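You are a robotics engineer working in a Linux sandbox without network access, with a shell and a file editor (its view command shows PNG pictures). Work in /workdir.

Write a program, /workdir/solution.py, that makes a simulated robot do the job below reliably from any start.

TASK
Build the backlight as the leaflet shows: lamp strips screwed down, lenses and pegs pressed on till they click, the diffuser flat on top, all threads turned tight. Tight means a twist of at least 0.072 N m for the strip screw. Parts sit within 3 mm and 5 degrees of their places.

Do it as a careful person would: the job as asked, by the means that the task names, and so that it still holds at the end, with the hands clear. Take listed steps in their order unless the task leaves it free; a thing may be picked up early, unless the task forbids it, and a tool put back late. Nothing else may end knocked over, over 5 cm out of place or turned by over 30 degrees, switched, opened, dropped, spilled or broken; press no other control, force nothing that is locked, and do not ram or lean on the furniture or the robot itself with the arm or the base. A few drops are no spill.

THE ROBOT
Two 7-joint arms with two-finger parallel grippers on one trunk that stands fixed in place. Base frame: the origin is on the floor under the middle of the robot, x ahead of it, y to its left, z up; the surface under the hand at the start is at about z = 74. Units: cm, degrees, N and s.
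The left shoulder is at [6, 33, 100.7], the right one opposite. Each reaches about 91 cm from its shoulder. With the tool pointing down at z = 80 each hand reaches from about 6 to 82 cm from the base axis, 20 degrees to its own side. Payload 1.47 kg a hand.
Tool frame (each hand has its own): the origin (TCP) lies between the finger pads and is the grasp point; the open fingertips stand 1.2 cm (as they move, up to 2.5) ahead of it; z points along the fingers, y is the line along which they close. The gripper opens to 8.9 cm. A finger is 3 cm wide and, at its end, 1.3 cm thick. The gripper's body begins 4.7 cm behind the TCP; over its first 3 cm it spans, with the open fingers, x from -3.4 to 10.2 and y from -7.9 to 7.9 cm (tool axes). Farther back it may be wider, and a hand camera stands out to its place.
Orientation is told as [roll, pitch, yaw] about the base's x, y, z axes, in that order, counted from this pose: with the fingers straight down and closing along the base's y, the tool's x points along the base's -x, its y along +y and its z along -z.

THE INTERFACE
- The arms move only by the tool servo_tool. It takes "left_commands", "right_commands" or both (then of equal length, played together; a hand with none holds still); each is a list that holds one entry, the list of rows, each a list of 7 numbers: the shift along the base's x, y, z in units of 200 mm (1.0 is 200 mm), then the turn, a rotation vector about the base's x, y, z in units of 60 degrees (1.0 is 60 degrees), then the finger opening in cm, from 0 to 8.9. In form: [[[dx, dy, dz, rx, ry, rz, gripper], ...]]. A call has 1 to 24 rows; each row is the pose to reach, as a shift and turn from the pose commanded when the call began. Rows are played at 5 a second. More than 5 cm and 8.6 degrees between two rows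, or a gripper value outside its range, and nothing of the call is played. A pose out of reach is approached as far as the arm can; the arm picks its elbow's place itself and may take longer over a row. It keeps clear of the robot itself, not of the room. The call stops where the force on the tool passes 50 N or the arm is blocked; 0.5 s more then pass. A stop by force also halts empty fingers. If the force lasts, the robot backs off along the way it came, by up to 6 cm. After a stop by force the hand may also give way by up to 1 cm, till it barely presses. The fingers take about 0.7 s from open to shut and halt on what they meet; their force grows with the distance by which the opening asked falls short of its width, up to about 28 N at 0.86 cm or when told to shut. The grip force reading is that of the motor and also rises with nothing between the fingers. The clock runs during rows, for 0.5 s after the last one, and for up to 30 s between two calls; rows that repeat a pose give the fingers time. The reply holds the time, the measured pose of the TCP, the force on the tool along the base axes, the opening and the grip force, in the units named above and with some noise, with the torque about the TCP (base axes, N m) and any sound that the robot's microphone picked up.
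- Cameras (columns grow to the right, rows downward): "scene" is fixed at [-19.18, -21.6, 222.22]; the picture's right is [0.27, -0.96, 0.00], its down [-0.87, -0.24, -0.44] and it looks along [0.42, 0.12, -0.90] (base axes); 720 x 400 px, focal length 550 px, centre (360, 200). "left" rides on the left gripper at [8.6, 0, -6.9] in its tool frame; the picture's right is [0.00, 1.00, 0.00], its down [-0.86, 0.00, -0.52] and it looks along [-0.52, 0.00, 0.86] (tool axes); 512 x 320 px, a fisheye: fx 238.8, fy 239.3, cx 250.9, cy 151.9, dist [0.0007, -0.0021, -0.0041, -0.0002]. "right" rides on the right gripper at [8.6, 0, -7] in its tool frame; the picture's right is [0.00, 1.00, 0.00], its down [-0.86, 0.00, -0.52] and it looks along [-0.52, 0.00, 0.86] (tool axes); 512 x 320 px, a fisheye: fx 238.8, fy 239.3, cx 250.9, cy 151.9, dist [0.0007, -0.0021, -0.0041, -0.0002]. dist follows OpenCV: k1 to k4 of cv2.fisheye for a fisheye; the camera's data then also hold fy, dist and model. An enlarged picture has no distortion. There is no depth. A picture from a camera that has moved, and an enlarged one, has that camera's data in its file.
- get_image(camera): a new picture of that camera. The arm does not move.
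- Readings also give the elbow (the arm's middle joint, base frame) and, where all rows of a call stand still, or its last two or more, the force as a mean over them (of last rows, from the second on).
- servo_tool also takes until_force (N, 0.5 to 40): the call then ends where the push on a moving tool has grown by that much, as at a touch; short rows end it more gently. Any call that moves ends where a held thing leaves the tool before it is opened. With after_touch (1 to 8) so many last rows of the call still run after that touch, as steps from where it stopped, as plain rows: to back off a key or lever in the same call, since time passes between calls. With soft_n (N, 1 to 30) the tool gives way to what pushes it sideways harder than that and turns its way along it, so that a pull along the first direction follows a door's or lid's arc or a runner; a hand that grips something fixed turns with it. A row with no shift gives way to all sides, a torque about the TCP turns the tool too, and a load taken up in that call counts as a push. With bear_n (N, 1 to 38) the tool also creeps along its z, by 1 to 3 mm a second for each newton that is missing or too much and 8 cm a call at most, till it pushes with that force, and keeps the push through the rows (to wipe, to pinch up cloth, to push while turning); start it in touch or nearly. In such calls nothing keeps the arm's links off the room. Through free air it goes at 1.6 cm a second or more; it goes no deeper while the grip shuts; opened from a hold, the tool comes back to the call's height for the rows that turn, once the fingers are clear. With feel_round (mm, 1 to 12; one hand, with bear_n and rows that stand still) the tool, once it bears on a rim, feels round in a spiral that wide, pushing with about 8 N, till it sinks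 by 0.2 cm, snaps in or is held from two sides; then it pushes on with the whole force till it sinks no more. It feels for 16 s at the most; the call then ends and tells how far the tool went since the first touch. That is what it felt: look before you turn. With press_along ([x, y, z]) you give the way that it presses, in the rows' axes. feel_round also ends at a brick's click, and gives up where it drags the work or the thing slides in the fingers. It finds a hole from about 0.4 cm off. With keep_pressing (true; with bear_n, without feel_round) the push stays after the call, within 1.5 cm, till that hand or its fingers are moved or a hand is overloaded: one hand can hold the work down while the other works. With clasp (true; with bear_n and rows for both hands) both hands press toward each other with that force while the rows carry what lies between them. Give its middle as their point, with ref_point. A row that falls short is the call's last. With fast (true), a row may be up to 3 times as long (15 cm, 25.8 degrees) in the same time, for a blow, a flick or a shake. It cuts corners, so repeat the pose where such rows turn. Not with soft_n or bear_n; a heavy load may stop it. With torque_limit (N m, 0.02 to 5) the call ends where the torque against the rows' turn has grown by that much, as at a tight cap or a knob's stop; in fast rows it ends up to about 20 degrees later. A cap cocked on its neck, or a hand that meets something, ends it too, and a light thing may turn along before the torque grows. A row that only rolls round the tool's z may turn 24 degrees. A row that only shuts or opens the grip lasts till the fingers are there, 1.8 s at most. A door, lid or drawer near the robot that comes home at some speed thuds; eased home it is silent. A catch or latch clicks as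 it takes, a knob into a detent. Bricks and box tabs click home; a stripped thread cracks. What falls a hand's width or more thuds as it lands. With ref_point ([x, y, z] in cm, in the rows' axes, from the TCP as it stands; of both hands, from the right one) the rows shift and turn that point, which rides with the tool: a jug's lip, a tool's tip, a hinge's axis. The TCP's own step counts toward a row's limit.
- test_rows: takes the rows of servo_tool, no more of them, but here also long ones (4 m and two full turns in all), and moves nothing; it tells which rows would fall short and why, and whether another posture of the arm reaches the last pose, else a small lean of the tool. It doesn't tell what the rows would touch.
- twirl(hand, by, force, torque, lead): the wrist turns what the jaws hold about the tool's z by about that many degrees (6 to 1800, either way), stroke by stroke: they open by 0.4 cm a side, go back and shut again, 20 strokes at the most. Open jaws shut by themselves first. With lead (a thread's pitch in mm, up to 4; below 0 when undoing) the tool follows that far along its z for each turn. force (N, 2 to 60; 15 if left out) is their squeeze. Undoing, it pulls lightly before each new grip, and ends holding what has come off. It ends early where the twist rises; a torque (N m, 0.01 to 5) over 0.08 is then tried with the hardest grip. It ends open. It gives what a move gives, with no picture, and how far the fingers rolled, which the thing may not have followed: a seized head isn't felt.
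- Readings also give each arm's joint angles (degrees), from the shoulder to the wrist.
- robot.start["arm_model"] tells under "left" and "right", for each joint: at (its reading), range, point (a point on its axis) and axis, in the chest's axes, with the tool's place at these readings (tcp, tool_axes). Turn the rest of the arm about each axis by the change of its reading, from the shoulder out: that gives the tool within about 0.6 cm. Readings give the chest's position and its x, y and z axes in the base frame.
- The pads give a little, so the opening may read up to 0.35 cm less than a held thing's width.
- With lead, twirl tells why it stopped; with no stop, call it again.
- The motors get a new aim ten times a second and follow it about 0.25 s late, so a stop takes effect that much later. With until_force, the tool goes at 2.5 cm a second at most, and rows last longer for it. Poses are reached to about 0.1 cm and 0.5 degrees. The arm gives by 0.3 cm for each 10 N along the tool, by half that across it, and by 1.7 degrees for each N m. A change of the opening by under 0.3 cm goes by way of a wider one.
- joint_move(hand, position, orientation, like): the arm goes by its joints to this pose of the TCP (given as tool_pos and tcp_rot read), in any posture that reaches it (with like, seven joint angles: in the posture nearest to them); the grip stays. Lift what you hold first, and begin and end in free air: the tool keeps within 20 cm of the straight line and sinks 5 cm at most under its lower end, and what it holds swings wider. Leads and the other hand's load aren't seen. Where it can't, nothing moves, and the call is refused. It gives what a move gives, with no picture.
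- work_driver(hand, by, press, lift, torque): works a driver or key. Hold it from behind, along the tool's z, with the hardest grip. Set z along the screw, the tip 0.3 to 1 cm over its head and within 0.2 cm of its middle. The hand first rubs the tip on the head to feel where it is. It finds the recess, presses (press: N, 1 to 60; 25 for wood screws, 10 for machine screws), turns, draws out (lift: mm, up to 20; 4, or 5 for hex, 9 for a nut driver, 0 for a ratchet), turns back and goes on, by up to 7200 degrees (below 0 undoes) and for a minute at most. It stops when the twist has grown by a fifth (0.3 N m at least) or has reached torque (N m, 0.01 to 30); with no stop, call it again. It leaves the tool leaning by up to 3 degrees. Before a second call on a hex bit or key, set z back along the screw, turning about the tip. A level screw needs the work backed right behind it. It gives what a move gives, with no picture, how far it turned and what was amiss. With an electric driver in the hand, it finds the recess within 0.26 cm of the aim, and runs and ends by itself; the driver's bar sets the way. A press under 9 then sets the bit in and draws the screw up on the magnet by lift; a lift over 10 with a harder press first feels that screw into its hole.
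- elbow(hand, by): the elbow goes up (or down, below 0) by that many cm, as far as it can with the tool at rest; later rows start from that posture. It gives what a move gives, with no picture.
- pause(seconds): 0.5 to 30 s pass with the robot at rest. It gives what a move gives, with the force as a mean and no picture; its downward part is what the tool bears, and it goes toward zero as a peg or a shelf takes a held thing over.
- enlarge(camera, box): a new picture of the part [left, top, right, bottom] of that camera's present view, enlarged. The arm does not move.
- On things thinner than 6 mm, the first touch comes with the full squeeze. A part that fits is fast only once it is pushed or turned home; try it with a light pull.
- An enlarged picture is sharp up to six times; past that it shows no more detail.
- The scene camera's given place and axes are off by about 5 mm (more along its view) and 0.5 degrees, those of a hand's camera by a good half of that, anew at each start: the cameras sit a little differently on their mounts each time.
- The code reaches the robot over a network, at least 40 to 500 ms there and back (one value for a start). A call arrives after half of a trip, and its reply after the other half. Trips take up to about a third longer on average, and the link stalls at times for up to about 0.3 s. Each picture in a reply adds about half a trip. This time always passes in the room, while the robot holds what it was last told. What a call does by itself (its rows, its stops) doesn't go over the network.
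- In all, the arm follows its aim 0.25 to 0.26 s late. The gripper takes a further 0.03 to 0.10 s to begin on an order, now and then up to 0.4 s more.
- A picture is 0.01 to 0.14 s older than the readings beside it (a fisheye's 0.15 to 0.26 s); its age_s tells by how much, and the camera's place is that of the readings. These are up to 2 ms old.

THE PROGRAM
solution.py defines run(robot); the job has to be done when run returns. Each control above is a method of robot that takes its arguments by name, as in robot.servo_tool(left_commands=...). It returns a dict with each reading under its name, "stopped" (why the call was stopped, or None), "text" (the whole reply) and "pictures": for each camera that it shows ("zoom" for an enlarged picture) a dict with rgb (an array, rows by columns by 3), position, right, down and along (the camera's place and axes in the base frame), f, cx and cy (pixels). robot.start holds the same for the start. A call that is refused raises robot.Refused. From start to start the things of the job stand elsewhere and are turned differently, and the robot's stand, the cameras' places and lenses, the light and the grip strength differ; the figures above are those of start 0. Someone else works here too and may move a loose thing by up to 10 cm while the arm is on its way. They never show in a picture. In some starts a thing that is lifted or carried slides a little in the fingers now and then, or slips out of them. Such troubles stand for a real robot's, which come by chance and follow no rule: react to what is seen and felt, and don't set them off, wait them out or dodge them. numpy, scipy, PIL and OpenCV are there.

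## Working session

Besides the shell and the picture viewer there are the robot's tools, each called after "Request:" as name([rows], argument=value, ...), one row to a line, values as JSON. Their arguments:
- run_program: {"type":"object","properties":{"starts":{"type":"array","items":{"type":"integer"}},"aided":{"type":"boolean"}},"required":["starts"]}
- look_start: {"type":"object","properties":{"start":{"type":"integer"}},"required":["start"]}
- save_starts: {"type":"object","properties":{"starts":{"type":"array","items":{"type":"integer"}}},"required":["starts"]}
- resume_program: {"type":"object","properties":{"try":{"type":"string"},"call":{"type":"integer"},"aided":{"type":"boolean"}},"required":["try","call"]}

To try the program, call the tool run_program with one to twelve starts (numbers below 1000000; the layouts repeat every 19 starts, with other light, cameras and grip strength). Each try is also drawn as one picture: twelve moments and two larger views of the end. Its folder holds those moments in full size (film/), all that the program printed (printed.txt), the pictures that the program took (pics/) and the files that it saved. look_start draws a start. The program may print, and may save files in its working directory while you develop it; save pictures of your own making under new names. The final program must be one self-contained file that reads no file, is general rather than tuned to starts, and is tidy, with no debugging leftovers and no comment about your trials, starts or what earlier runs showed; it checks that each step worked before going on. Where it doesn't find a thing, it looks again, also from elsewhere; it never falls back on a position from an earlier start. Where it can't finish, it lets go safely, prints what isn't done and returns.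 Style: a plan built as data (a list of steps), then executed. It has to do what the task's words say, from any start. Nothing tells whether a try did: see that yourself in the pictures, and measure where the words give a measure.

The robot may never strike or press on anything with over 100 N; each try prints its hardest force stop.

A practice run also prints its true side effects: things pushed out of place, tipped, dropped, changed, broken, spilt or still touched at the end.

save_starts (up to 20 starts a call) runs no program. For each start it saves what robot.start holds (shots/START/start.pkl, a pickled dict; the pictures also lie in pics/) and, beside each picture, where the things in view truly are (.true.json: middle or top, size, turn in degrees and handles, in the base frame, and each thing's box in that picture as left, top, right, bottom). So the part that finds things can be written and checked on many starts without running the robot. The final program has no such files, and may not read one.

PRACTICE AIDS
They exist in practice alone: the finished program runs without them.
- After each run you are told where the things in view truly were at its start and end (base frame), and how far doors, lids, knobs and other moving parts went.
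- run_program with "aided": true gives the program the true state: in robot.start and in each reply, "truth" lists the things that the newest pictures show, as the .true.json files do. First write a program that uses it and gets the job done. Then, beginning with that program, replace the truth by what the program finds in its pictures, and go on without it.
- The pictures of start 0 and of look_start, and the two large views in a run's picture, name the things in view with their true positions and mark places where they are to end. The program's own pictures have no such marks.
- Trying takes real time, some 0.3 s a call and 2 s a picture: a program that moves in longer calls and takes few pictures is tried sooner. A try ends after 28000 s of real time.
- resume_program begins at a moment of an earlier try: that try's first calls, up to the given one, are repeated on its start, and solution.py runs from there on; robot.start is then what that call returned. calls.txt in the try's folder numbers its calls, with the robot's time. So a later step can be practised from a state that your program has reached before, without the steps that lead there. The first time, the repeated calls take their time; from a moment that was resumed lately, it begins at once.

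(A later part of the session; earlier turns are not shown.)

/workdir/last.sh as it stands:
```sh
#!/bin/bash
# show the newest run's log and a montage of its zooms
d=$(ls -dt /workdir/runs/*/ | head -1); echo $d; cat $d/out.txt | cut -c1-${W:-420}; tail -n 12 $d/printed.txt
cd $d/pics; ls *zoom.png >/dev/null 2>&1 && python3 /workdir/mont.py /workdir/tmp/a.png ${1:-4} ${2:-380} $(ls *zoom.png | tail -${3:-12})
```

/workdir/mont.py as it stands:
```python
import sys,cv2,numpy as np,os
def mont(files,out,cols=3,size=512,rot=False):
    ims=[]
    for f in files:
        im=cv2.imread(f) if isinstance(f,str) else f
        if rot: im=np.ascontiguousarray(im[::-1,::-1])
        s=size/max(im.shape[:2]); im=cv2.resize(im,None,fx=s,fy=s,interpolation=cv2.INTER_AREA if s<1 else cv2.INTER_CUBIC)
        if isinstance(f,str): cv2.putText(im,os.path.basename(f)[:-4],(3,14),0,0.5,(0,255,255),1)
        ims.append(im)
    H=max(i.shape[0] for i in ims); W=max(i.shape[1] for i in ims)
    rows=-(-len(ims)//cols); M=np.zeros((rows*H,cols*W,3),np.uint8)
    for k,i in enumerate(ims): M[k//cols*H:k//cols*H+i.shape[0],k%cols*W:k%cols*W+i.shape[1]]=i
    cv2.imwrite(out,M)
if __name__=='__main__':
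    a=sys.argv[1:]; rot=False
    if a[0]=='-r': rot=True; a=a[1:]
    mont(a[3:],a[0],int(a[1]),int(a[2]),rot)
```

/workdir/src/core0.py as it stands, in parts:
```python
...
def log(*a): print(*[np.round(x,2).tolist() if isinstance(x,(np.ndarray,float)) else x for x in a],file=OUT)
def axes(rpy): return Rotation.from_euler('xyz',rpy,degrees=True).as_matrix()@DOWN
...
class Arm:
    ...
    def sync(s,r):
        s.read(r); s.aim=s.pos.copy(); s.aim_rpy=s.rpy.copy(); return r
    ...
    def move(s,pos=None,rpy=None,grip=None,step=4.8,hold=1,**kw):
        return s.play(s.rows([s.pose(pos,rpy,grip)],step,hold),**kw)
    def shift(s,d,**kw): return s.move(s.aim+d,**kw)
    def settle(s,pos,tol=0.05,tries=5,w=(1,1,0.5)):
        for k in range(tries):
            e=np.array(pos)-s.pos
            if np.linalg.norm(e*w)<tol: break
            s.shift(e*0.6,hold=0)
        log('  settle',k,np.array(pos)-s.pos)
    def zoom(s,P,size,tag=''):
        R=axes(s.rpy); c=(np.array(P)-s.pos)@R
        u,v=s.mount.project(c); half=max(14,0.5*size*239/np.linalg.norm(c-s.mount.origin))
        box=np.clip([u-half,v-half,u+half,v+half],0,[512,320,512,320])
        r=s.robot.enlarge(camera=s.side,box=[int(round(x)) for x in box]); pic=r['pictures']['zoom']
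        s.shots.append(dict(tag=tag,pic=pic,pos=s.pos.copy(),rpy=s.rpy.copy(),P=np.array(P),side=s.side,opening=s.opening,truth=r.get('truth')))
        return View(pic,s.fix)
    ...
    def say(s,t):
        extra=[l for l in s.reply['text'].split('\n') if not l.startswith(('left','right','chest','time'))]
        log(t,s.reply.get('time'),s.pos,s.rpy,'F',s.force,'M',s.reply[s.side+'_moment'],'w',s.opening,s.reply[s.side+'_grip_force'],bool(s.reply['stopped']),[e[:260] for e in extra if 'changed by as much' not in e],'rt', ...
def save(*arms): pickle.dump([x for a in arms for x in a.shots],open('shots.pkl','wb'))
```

View /workdir/tmp/a.png

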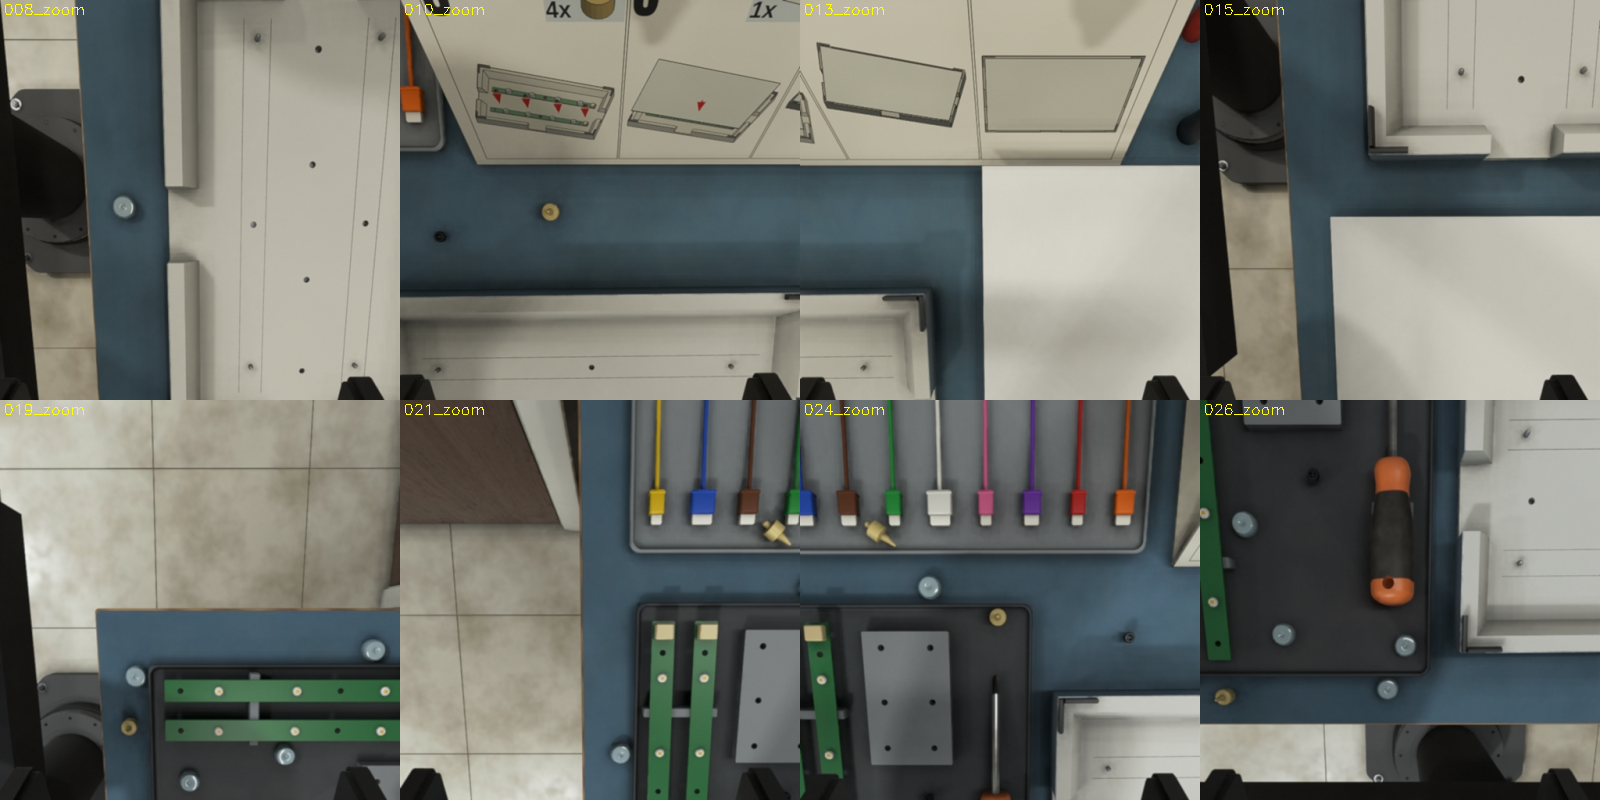

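```bash
cd /workdir
cat > src/e2.py <<'EOF'
def pick(L,S,yaw,w,ztip,g):
    S=np.array([*S,0]); z=ztip+2.5
    L.move(L.pos*[1,1,0]+[0,0,84]); L.move(S+[0,0,84],[0,0,yaw],w)
    L.move(S+[0,0,z],step=1.5,until_force=6); L.settle(S+[0,0,z],0.07,3); L.say('down')
    L.move(grip=g,hold=2); L.say('grip'); d=(S+[0,0,ztip]-L.pos)@axes(L.rpy); log(d)
    L.shift([0,0,6]); L.say('up'); L.zoom(L.pos-[0,0,2.5],4,'held'); return np.array([d[0],0,0])
def run(robot):
    L,R=Arm(robot,'left'),Arm(robot,'right'); C=np.array([42.33,-6.05,0]); L.fix=np.array([-0.023,0.038,0.5,-0.023,-0.036,0.047])
    d=pick(L,[59.2,12.2],-117,2.2,74.62,0.2)
    T=C+[4.5,0,0]-axes([0,0,-90])@d
    L.move(T+[0,0,84],[0,0,-90]); L.move(T+[0,0,78.45]); L.settle(T+[0,0,78.45]); L.say('over'); L.zoom(L.pos-[0,0,3],4,'over')
    L.move(T+[0,0,77.4],step=0.2,until_force=3); L.say('touch'); L.zoom(L.pos-[0,0,3],4,'touch')
    for k in range(2):
        L.sync(robot.twirl(hand='left',by=1080,force=20,torque=0.1,lead=0.7)); L.say('twirl'); L.zoom(L.pos-[0,0,3],4,'twirl')
    L.grip=2.0
    d=pick(L,[35.8,27.7],-90,3.2,74.7,0.8)
    T=C+[-4.5,3.6,0]-axes([0,0,-90])@d
    L.move(T+[0,0,84],[0,0,-90]); L.move(T+[0,0,78.5]); L.settle(T+[0,0,78.5]); L.say('over'); L.zoom(L.pos-[0,0,3],4,'over')
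    L.move(T+[0,0,77.4],step=0.2,until_force=3); L.say('touch')
    for k in range(5): L.shift([0,0,-0.15]); L.say('press')
    L.zoom(L.pos-[0,0,3],4,'pressed'); L.move(grip=2.8); L.shift([0,0,2]); L.zoom(T+[0,0,75.5],4,'lens')
    d=pick(L,[30.4,16.8],-90,2.6,75.2,0.3)
    T=C+[0,4.5,0]-axes([0,0,-90])@d
    L.move(T+[0,0,84],[0,0,-90]); L.move(T+[0,0,78.5]); L.settle(T+[0,0,78.5]); L.say('over'); L.zoom(L.pos-[0,0,3],4,'over')
    L.move(T+[0,0,77.2],step=0.2,until_force=3); L.say('touch')
    for k in range(5): L.shift([0,0,-0.15]); L.say('press')
    L.zoom(L.pos-[0,0,3],4,'pressed'); L.move(grip=2.8); L.shift([0,0,2]); L.zoom(T+[0,0,75.5],4,'peg')
    save(L,R)
EOF
cat src/core0.py src/e2.py > solution.py
```

```text
(no output)
```

Request:
resume_program(try="runs/008_start4", call=32)

```text
start 4: the program ran to its end; ended at 280 s after 64 calls; force stops 0; side effects: none; picture: runs/011_start4/film.png
truly, at the start (base frame, cm): backlight pan middle [42.3, -6.0, 76.0], turned -90.0 degrees; diffuser plate middle [45.0, -39.0, 77.1], turned -180.0 degrees; lamp strip middle [44.8, 35.7, 76.1], turned 0.0 degrees; lamp strip middle [44.8, 32.3, 76.1], turned 0.0 degrees; lamp lens middle [57.6, 30.3, 74.8], turned 156.0 degrees; lamp lens middle [27.9, 3.4, 74.4], turned 29.0 degrees; lamp lens middle [43.6, 23.0, 74.8], turned 2.0 degrees; lamp lens middle [35.8, 27.7, 74.8], turned 19.0 degrees; lamp lens middle [59.5, 5.4, 74.4], turned -29.0 degrees; lamp lens middle [43.8, 27.1, 74.8], turned 162.0 degrees; lamp lens middle [40.3, 23.5, 74.8], turned 90.0 degrees; lamp lens middle [41.2, 40.8, 74.4], turned -108.0 degrees; support peg middle [60.0, 15.4, 76.2], turned -9.0 degrees; support peg middle [62.8, 29.3, 75.4],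 turned 51.0 degrees; support peg middle [30.4, 16.8, 75.8], turned 127.0 degrees; support peg middle [56.9, 9.4, 75.4], turned 91.0 degrees
truly, at the end (base frame, cm): backlight pan middle [42.1, -5.9, 76.0], turned -90.0 degrees; diffuser plate middle [45.0, -39.0, 77.1], turned -180.0 degrees; lamp strip middle [37.6, -5.8, 75.4], turned -90.0 degrees; lamp strip middle [46.6, -5.8, 75.4], turned -90.0 degrees; strip screw middle [64.7, 24.6, 75.3], turned -156.0 degrees; lamp lens middle [27.9, 3.4, 74.4], turned 29.0 degrees; lamp lens middle [43.6, 23.0, 74.8], turned 2.0 degrees; lamp lens middle [38.4, -2.6, 75.7], turned 21.0 degrees; lamp lens middle [59.5, 5.4, 74.4], turned -29.0 degrees; lamp lens middle [43.8, 27.1, 74.8], turned 162.0 degrees; lamp lens middle [41.2, 40.8, 74.4], turned -108.0 degrees; support peg middle [60.0, 15.4, 76.2], turned -9.0 degrees; support peg middle [42.5, -1.7, 76.3], turned 127.0 degrees; support peg middle [56.9, 9.4, 75.4], turned 91.0 degrees; cross screwdriver middle [44.8, 18.3, 75.9], turned 0.0 degrees; orange plug middle [67.8, 8.4, 74.8], turned -90.0 degrees
```

```bash
cd /workdir; W=600 ./last.sh 5 310 13
```

```text
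/workdir/runs/011_start4/
  settle 1 [0.05, -0.03, -0.01]
down 65.3 [59.15, 12.23, 77.13] [-0.3, -0.1, -117.2] F [-0.8, -0.7, -0.9] M [-0.02, 0.01, -0.03] w 2.2 0.1 False [] rt 24.38
grip 67.2 [59.17, 12.24, 77.15] [-0.3, -0.1, -117.2] F [-0.3, -0.2, -0.3] M [0.0, -0.04, 0.01] w 0.86 22.2 False [] rt 28.08
[-0.02, 0.06, 2.53]
up 68.8 [59.25, 12.2, 83.28] [-0.2, -0.1, -117.2] F [-0.3, 0.5, -0.1] M [-0.01, 0.01, -0.01] w 0.86 21.9 False [] rt 32.74
  settle 4 [0.03, -0.06, -0.02]
over 78.9 [46.8, -5.97, 78.47] [0.1, -0.2, -90.3] F [-0.5, 0.8, 1.1] M [-0.03, 0.0, 0.03] w 0.86 21.5 False [] rt 54.34
touch 81.4 [46.75, -5.94, 77.97] [0.1, -0.2, -90.3] F [0.3, 0.1, 1.1] M [-0.01, -0.01, -0.03] w 0.86 21.6 True [] rt 61.8
twirl 141.3 [46.68, -6.07, 77.87] [0.4, 0.5, -271.3] F [0.9, -0.1, 0.5] M [0.01, 0.01, 0.02] w 1.5 0.1 False ['fingers rolled: 1080.0', 'strokes: 7'] rt 206.61
twirl 211.6 [46.62, -5.84, 77.65] [0.1, 0.4, -379.4] F [-0.5, 0.5, -0.2] M [-0.03, -0.03, -0.03] w 1.5 0.0 False ['fingers rolled: 1008.0', 'strokes: 8'] rt 398.76
  settle 0 [-0.06, -0.03, 0.0]
down 226.8 [35.86, 27.73, 77.2] [-0.2, 0.1, -90.1] F [0.0, 0.5, 0.8] M [-0.01, 0.0, 0.0] w 3.18 0.0 False [] rt 428.49
grip 228.7 [35.86, 27.73, 77.21] [-0.2, 0.1, -90.1] F [-0.1, -0.3, 0.7] M [-0.01, 0.01, -0.01] w 1.82 24.4 False [] rt 433.59
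[-0.03, -0.05, 2.51]
up 230.3 [35.71, 27.55, 83.09] [-0.2, 0.1, -90.0] F [-0.2, 0.1, -0.2] M [0.04, 0.01, -0.02] w 1.82 24.8 False [] rt 437.7
  settle 1 [0.02, 0.0, 0.01]
over 236.1 [37.81, -2.42, 78.49] [-0.2, 0.1, -90.1] F [-0.1, 0.3, -0.1] M [-0.01, -0.03, -0.01] w 1.82 24.3 False [] rt 453.05
touch 238.4 [37.84, -2.44, 78.17] [-0.2, 0.1, -90.1] F [0.5, 0.6, 0.2] M [0.04, 0.01, -0.01] w 1.82 24.8 True [] rt 459.81
press 239.7 [37.86, -2.47, 78.15] [-0.2, 0.1, -90.1] F [0.0, 1.3, 4.1] M [-0.01, 0.05, 0.01] w 1.82 25.1 False [] rt 464.03
press 241.0 [37.88, -2.48, 78.15] [-0.1, 0.0, -90.1] F [-0.6, -1.4, 5.7] M [0.0, 0.03, 0.01] w 1.82 24.6 False [] rt 469.16
press 242.3 [37.95, -2.52, 78.13] [-0.1, 0.0, -90.1] F [-0.5, 1.4, 9.5] M [0.07, 0.08, -0.02] w 1.82 25.0 False [] rt 473.37
press 243.6 [37.99, -2.56, 78.13] [0.0, -0.1, -90.1] F [-0.6, 1.3, 11.2] M [0.02, 0.07, 0.01] w 1.82 24.5 False [] rt 477.6
press 244.9 [38.04, -2.6, 78.1] [0.0, -0.1, -90.1] F [-1.5, 0.9, 12.3] M [0.03, 0.12, -0.02] w 1.82 24.6 False [] rt 481.78
  settle 0 [-0.03, -0.01, 0.12]
down 257.0 [30.43, 16.81, 77.58] [-0.1, -0.1, -90.1] F [-1.5, -0.5, 0.6] M [0.0, 0.01, 0.0] w 2.57 0.0 False [] rt 506.48
grip 258.7 [30.44, 16.82, 77.58] [-0.1, -0.1, -90.1] F [-0.4, 0.5, 0.1] M [-0.02, 0.02, 0.0] w 1.3 26.6 False [] rt 509.85
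[-0.02, -0.04, 2.38]
up 260.2 [30.4, 16.85, 83.71] [-0.1, -0.1, -90.1] F [-0.3, -0.2, 0.0] M [-0.01, 0.01, -0.02] w 1.3 25.7 False [] rt 513.99
  settle 1 [-0.03, -0.0, 0.03]
over 265.5 [42.36, -1.53, 78.47] [-0.1, -0.1, -90.1] F [-0.2, -0.5, 0.1] M [0.01, 0.04, -0.01] w 1.3 26.3 False [] rt 529.01
touch 267.9 [42.4, -1.53, 78.06] [-0.1, -0.1, -90.1] F [0.4, -0.1, 0.7] M [0.01, 0.0, 0.01] w 1.3 26.6 True [] rt 537.38
press 269.2 [42.4, -1.53, 78.04] [-0.1, -0.1, -90.1] F [1.1, 0.3, 2.7] M [-0.02, -0.01, 0.01] w 1.3 26.3 False [] rt 542.07
press 270.5 [42.38, -1.56, 78.01] [0.0, -0.1, -90.1] F [-1.2, -0.4, 7.2] M [0.01, 0.0, 0.02] w 1.3 26.2 False [] rt 546.56
press 271.8 [42.47, -1.61, 78.0] [0.0, -0.1, -90.1] F [-1.5, 1.1, 7.9] M [0.05, 0.01, -0.01] w 1.3 26.4 False [] rt 551.08
press 273.1 [42.55, -1.67, 77.99] [0.1, -0.3, -90.2] F [-0.4, 0.6, 9.5] M [0.0, 0.04, -0.01] w 1.3 26.3 False [] rt 555.14
press 274.4 [42.57, -1.72, 77.99] [0.3, -0.3, -90.2] F [0.5, -0.1, 13.2] M [0.09, 0.02, -0.02] w 1.3 26.7 False [] rt 559.53
```

View /workdir/tmp/a.png

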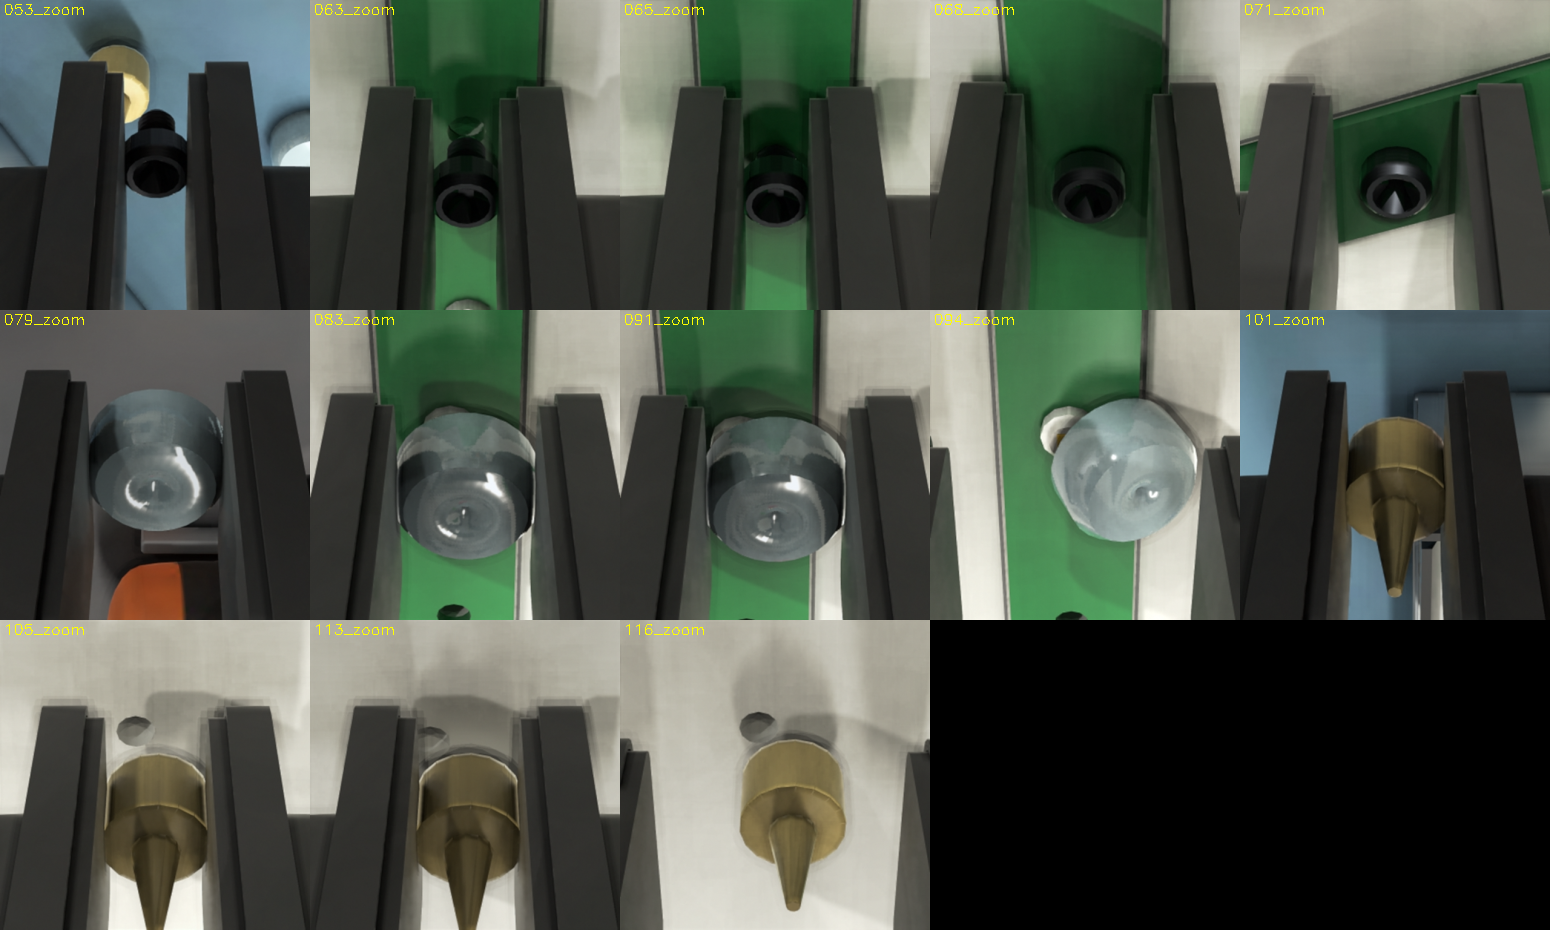

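```bash
cd /workdir && ls && cat src/core0.py
```

```text
ba0.py
last.sh
lib0.py
meas.py
mont.py
pics
runs
shots
solution.py
src
start0
tmp
import pickle, time
import numpy as np, cv2
from scipy.spatial.transform import Rotation
from scipy.optimize import least_squares
DOWN=np.diag([-1.,1.,-1.]); UP=np.array([0,0,1.])
T0=time.time()
OUT=open('out.txt','w',buffering=1)
def log(*a): print(*[np.round(x,2).tolist() if isinstance(x,(np.ndarray,float)) else x for x in a],file=OUT)
def axes(rpy): return Rotation.from_euler('xyz',rpy,degrees=True).as_matrix()@DOWN
def unit(v): return v/np.linalg.norm(v)
def wrap(a): return (a+180)%360-180
def tip_length(w): return 5.5*np.sqrt(1-((w-1.8)/11)**2)-3.0
class View:
    def __init__(s,pic,fix=np.zeros(6)):
        s.pic=pic; s.rgb=pic.get('rgb'); C=np.c_[pic['right'],pic['down'],pic['along']]
        s.origin=pic['position']+C@fix[:3]; s.axes=C@Rotation.from_rotvec(fix[3:],degrees=True).as_matrix()
    def project(s,P):
        x,y,z=np.moveaxis((np.asarray(P)-s.origin)@s.axes,-1,0); p=s.pic
        if p.get('model')=='fisheye':
            r=np.hypot(x,y)+1e-9; t=np.arctan2(r,z); k=t*np.polyval([*p['dist'][::-1],1],t*t)/r
            return np.stack([p['cx']+p['f']*k*x,p['cy']+p['fy']*k*y],-1)
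        return np.stack([p['cx']+p['f']*x/z,p['cy']+p['f']*y/z],-1)
class Arm:
    def __init__(s,robot,side):
        s.robot=robot; s.side=side; s.shoulder=np.array([6,33. if side=='left' else -33.,100.7]); s.fix=np.zeros(6); s.shots=[]
        s.read(robot.start); s.aim=s.pos.copy(); s.aim_rpy=s.rpy.copy(); s.grip=8.9 if s.opening>8.5 else s.opening
        pic=robot.start['pictures'][side] if side in robot.start['pictures'] else robot.get_image(camera=side)['pictures'][side]
        R=axes(s.rpy)
        s.mount=View(dict(pic,position=(pic['position']-s.pos)@R,**{k:pic[k]@R for k in('right','down','along')}))
    def azimuth(s,p): return np.degrees(np.arctan2(p[1]-s.shoulder[1],p[0]-s.shoulder[0]))
    def read(s,r):
        s.reply=r; g=lambda k:np.array(r[f'{s.side}_{k}'],float)
        s.pos,s.rpy,s.force,s.opening,s.joints=g('tool_pos'),g('tcp_rot'),g('contact_force'),float(g('opening')),g('joint angles')
        near=s.azimuth(s.pos)-180+s.joints[6]*(1 if s.side=='left' else -1)
        s.rpy[2]=near+wrap(s.rpy[2]-near)
        return r
    def sync(s,r):
        s.read(r); s.aim=s.pos.copy(); s.aim_rpy=s.rpy.copy(); return r
    def rows(s,stops,step=4.8,hold=1):
        poses=[]; a=np.r_[s.aim,s.aim_rpy,s.grip]
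        for b in stops:
            n=int(max(1,np.ceil(np.linalg.norm((b-a)[:3])/step),np.ceil(np.abs((b-a)[3:6]).sum()/8.4)))
            poses+=[np.r_[(a+(b-a)*(i+1)/n)[:6],b[6]] for i in range(n)]; a=b
        return poses+[a]*hold
    def play(s,poses,**kw):
        for k in range(0,len(poses),20):
            part=poses[k:k+20] if len(poses)-k>24 else poses[k:]
            rows=[[*((q[:3]-s.aim)/20),*(Rotation.from_matrix(axes(q[3:6])@axes(s.aim_rpy).T).as_rotvec(degrees=True)/60),q[6]] for q in part]
            r=s.read(s.robot.servo_tool(**{s.side+'_commands':[np.array(rows).tolist()]},**kw))
            s.aim,s.aim_rpy,s.grip=part[-1][:3].copy(),part[-1][3:6].copy(),part[-1][6]
            if r['stopped'] or set(kw)-{'until_force'}: s.sync(r)
            if r['stopped'] or len(poses)-k<=24: return r
    def pose(s,pos=None,rpy=None,grip=None):
        pos=s.aim if pos is None else np.array(pos,float)
        if rpy is None: rpy=s.aim_rpy
        else:
            rpy=np.array(rpy,float); mid=s.azimuth(pos)-180; rpy[2]=mid+wrap(rpy[2]-mid)
        return np.r_[pos,rpy,s.grip if grip is None else grip]
    def move(s,pos=None,rpy=None,grip=None,step=4.8,hold=1,**kw):
        return s.play(s.rows([s.pose(pos,rpy,grip)],step,hold),**kw)
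    def shift(s,d,**kw): return s.move(s.aim+d,**kw)
    def settle(s,pos,tol=0.05,tries=5,w=(1,1,0.5)):
        for k in range(tries):
            e=np.array(pos)-s.pos
            if np.linalg.norm(e*w)<tol: break
            s.shift(e*0.6,hold=0)
        log('  settle',k,np.array(pos)-s.pos)
    def zoom(s,P,size,tag=''):
        R=axes(s.rpy); c=(np.array(P)-s.pos)@R
        u,v=s.mount.project(c); half=max(14,0.5*size*239/np.linalg.norm(c-s.mount.origin))
        box=np.clip([u-half,v-half,u+half,v+half],0,[512,320,512,320])
        r=s.robot.enlarge(camera=s.side,box=[int(round(x)) for x in box]); pic=r['pictures']['zoom']
        s.shots.append(dict(tag=tag,pic=pic,pos=s.pos.copy(),rpy=s.rpy.copy(),P=np.array(P),side=s.side,opening=s.opening,truth=r.get('truth')))
        return View(pic,s.fix)
    def peer(s,P,dist,yaw,lean=0,**kw):
        rpy=[0,19-lean,yaw]; R=axes(rpy); d=R@unit(s.mount.axes@[0,-0.21,1])
        return s.move(np.array(P)-d*dist-R@s.mount.origin,rpy,**kw)
    def say(s,t):
        extra=[l for l in s.reply['text'].split('\n') if not l.startswith(('left','right','chest','time'))]
        log(t,s.reply.get('time'),s.pos,s.rpy,'F',s.force,'M',s.reply[s.side+'_moment'],'w',s.opening,s.reply[s.side+'_grip_force'],bool(s.reply['stopped']),[e[:260] for e in extra if 'changed by as much' not in e],'rt',time.time()-T0)
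def save(*arms): pickle.dump([x for a in arms for x in a.shots],open('shots.pkl','wb'))
```

```bash
cd /workdir && cat src/e2.py && cat src/e3.py && cat ba0.py && cat last.sh && ls runs
```

```text
def pick(L,S,yaw,w,ztip,g):
    S=np.array([*S,0]); z=ztip+2.5
    L.move(L.pos*[1,1,0]+[0,0,84]); L.move(S+[0,0,84],[0,0,yaw],w)
    L.move(S+[0,0,z],step=1.5,until_force=6); L.settle(S+[0,0,z],0.07,3); L.say('down')
    L.move(grip=g,hold=2); L.say('grip'); d=(S+[0,0,ztip]-L.pos)@axes(L.rpy); log(d)
    L.shift([0,0,6]); L.say('up'); L.zoom(L.pos-[0,0,2.5],4,'held'); return np.array([d[0],0,0])
def run(robot):
    L,R=Arm(robot,'left'),Arm(robot,'right'); C=np.array([42.33,-6.05,0]); L.fix=np.array([-0.023,0.038,0.5,-0.023,-0.036,0.047])
    d=pick(L,[59.2,12.2],-117,2.2,74.62,0.2)
    T=C+[4.5,0,0]-axes([0,0,-90])@d
    L.move(T+[0,0,84],[0,0,-90]); L.move(T+[0,0,78.45]); L.settle(T+[0,0,78.45]); L.say('over'); L.zoom(L.pos-[0,0,3],4,'over')
    L.move(T+[0,0,77.4],step=0.2,until_force=3); L.say('touch'); L.zoom(L.pos-[0,0,3],4,'touch')
    for k in range(2):
        L.sync(robot.twirl(hand='left',by=1080,force=20,torque=0.1,lead=0.7)); L.say('twirl'); L.zoom(L.pos-[0,0,3],4,'twirl')
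    L.grip=2.0
    d=pick(L,[35.8,27.7],-90,3.2,74.7,0.8)
    T=C+[-4.5,3.6,0]-axes([0,0,-90])@d
    L.move(T+[0,0,84],[0,0,-90]); L.move(T+[0,0,78.5]); L.settle(T+[0,0,78.5]); L.say('over'); L.zoom(L.pos-[0,0,3],4,'over')
    L.move(T+[0,0,77.4],step=0.2,until_force=3); L.say('touch')
    for k in range(5): L.shift([0,0,-0.15]); L.say('press')
    L.zoom(L.pos-[0,0,3],4,'pressed'); L.move(grip=2.8); L.shift([0,0,2]); L.zoom(T+[0,0,75.5],4,'lens')
    d=pick(L,[30.4,16.8],-90,2.6,75.2,0.3)
    T=C+[0,4.5,0]-axes([0,0,-90])@d
    L.move(T+[0,0,84],[0,0,-90]); L.move(T+[0,0,78.5]); L.settle(T+[0,0,78.5]); L.say('over'); L.zoom(L.pos-[0,0,3],4,'over')
    L.move(T+[0,0,77.2],step=0.2,until_force=3); L.say('touch')
    for k in range(5): L.shift([0,0,-0.15]); L.say('press')
    L.zoom(L.pos-[0,0,3],4,'pressed'); L.move(grip=2.8); L.shift([0,0,2]); L.zoom(T+[0,0,75.5],4,'peg')
    save(L,R)
def run(robot):
    L,R=Arm(robot,'left'),Arm(robot,'right')
    L.move([38,45,100],[0,0,-90]); L.say('park')
    R.peer([42,-14,74],36,-120,hold=2); R.say('over')
    r=robot.get_image(camera='right'); R.shots.append(dict(tag='fish',pic=r['pictures']['right'],truth=r.get('truth')))
    for a,pts in((R,[(33,-10,-90),(59,-10,-180),(59,-33,-180),(33,-33,-90)]),(L,[(33,36,-90),(59,36,-180),(59,13,-180),(33,13,-180)])):
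        for x,y,yaw in pts:
            a.peer([x,y,74],32,yaw,hold=2); a.say('view'); log(a.joints); a.zoom([x,y,74],27,'survey')
        if a is R: R.move([38,-45,100],[0,0,-90])
    save(L,R)
import pickle,numpy as np,cv2
from lib0 import *
from scipy.optimize import least_squares
L=pickle.load(open('runs/005_start4/log.pkl','rb'))
print(L[0]['zk'].keys())
def ortho(pic,c,z,half,res):
    n=int(2*half/res); g=(np.arange(n)-(n-1)/2)*res
    X,Y=np.meshgrid(c[0]+g,c[1]+g,indexing='ij')
    uv=proj(pic,np.c_[X.ravel(),Y.ravel(),np.full(n*n,z)]).astype(np.float32).reshape(n,n,2)
    return cv2.remap(pic['rgb'],uv[...,0],uv[...,1],cv2.INTER_CUBIC),X,Y
P0=np.array([[38.3,-6,74.6],[46.3,-6,74.6],[42.3,-2,74.6],[42.3,-10,74.6]])
def hole(pic,P):
    im,X,Y=ortho(pic,P,P[2],1.3,0.01); g=im.mean(2)
    bg=np.median(g); m=(g<cv2.medianBlur(g.astype(np.uint8),121)*0.85).astype(np.uint8)
    m=cv2.morphologyEx(m,cv2.MORPH_OPEN,np.ones((9,9)))
    cs,_=cv2.findContours(m,cv2.RETR_EXTERNAL,cv2.CHAIN_APPROX_NONE)
    c=max(cs,key=cv2.contourArea); (u,v),r=cv2.minEnclosingCircle(c)
    # edge refine
    a=np.linspace(0,2*np.pi,48,endpoint=False); rr=np.arange(r-8,r+8,0.5)
    pr=cv2.remap(g.astype(np.float32),(u+np.outer(np.cos(a),rr)).astype(np.float32),(v+np.outer(np.sin(a),rr)).astype(np.float32),cv2.INTER_LINEAR)
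    d=np.maximum(np.gradient(pr,axis=1),1e-3)**3; re=(d*rr).sum(1)/d.sum(1)
    s=np.linalg.lstsq(np.c_[np.cos(a),np.sin(a),np.ones(48)],re,rcond=None)[0]
    u+=s[0]; v+=s[1]
    return proj(pic,[X[0,0]+v*0.01,Y[0,0]+u*0.01,P[2]])[0],s[2]*0.02
for h in('right','left'):
    obs=[]
    for l in L:
        if l['h']==h and l['tag']=='cal':
            o=[hole(l['pic'],P) for P in P0]
            obs.append((l['pic'],np.array([a for a,_ in o])))
            p=np.array(l['read'][h+'_tool_pos']); R=rpy(*l['read'][h+'_tcp_rot']); pic=l['pic']
            C=np.c_[pic['right'],pic['down'],pic['along']]
            print(np.round([d for _,d in o],3),(C.T@(p-pic['position'])).round(2),Rot.from_matrix(R.T@C).as_rotvec(degrees=True).round(2))
    def res(x):
        out=[]
        for pic,uv in obs:
            C=np.c_[pic['right'],pic['down'],pic['along']]; C2=C@Rot.from_rotvec(x[3:6],degrees=True).as_matrix()
            q=dict(pic,position=pic['position']+C@x[:3],right=C2[:,0],down=C2[:,1],along=C2[:,2])
            out.append(((proj(q,x[6:].reshape(4,3))-uv)/pic['f']*24).ravel())
        return np.concatenate(out)
    s=least_squares(res,np.r_[np.zeros(6),P0.ravel()])
    print(h,s.x[:6].round(3),'\n',s.x[6:].reshape(4,3).round(3),s.fun.std())
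    print(np.sqrt(np.diag(np.linalg.inv(s.jac.T@s.jac)))[:9]*s.fun.std())
    print(s.fun.reshape(-1,8).round(3))
#!/bin/bash
# show the newest run's log and a montage of its zooms
d=$(ls -dt /workdir/runs/*/ | head -1); echo $d; cat $d/out.txt | cut -c1-${W:-420}; tail -n 12 $d/printed.txt
cd $d/pics; ls *zoom.png >/dev/null 2>&1 && python3 /workdir/mont.py /workdir/tmp/a.png ${1:-4} ${2:-380} $(ls *zoom.png | tail -${3:-12})
002_start4
003_start4
004_start4
005_start4
006_start4
007_start4
008_start4
009_start4
010_start0
010_start1
010_start2
010_start3
010_start5
010_start6
011_start4
```

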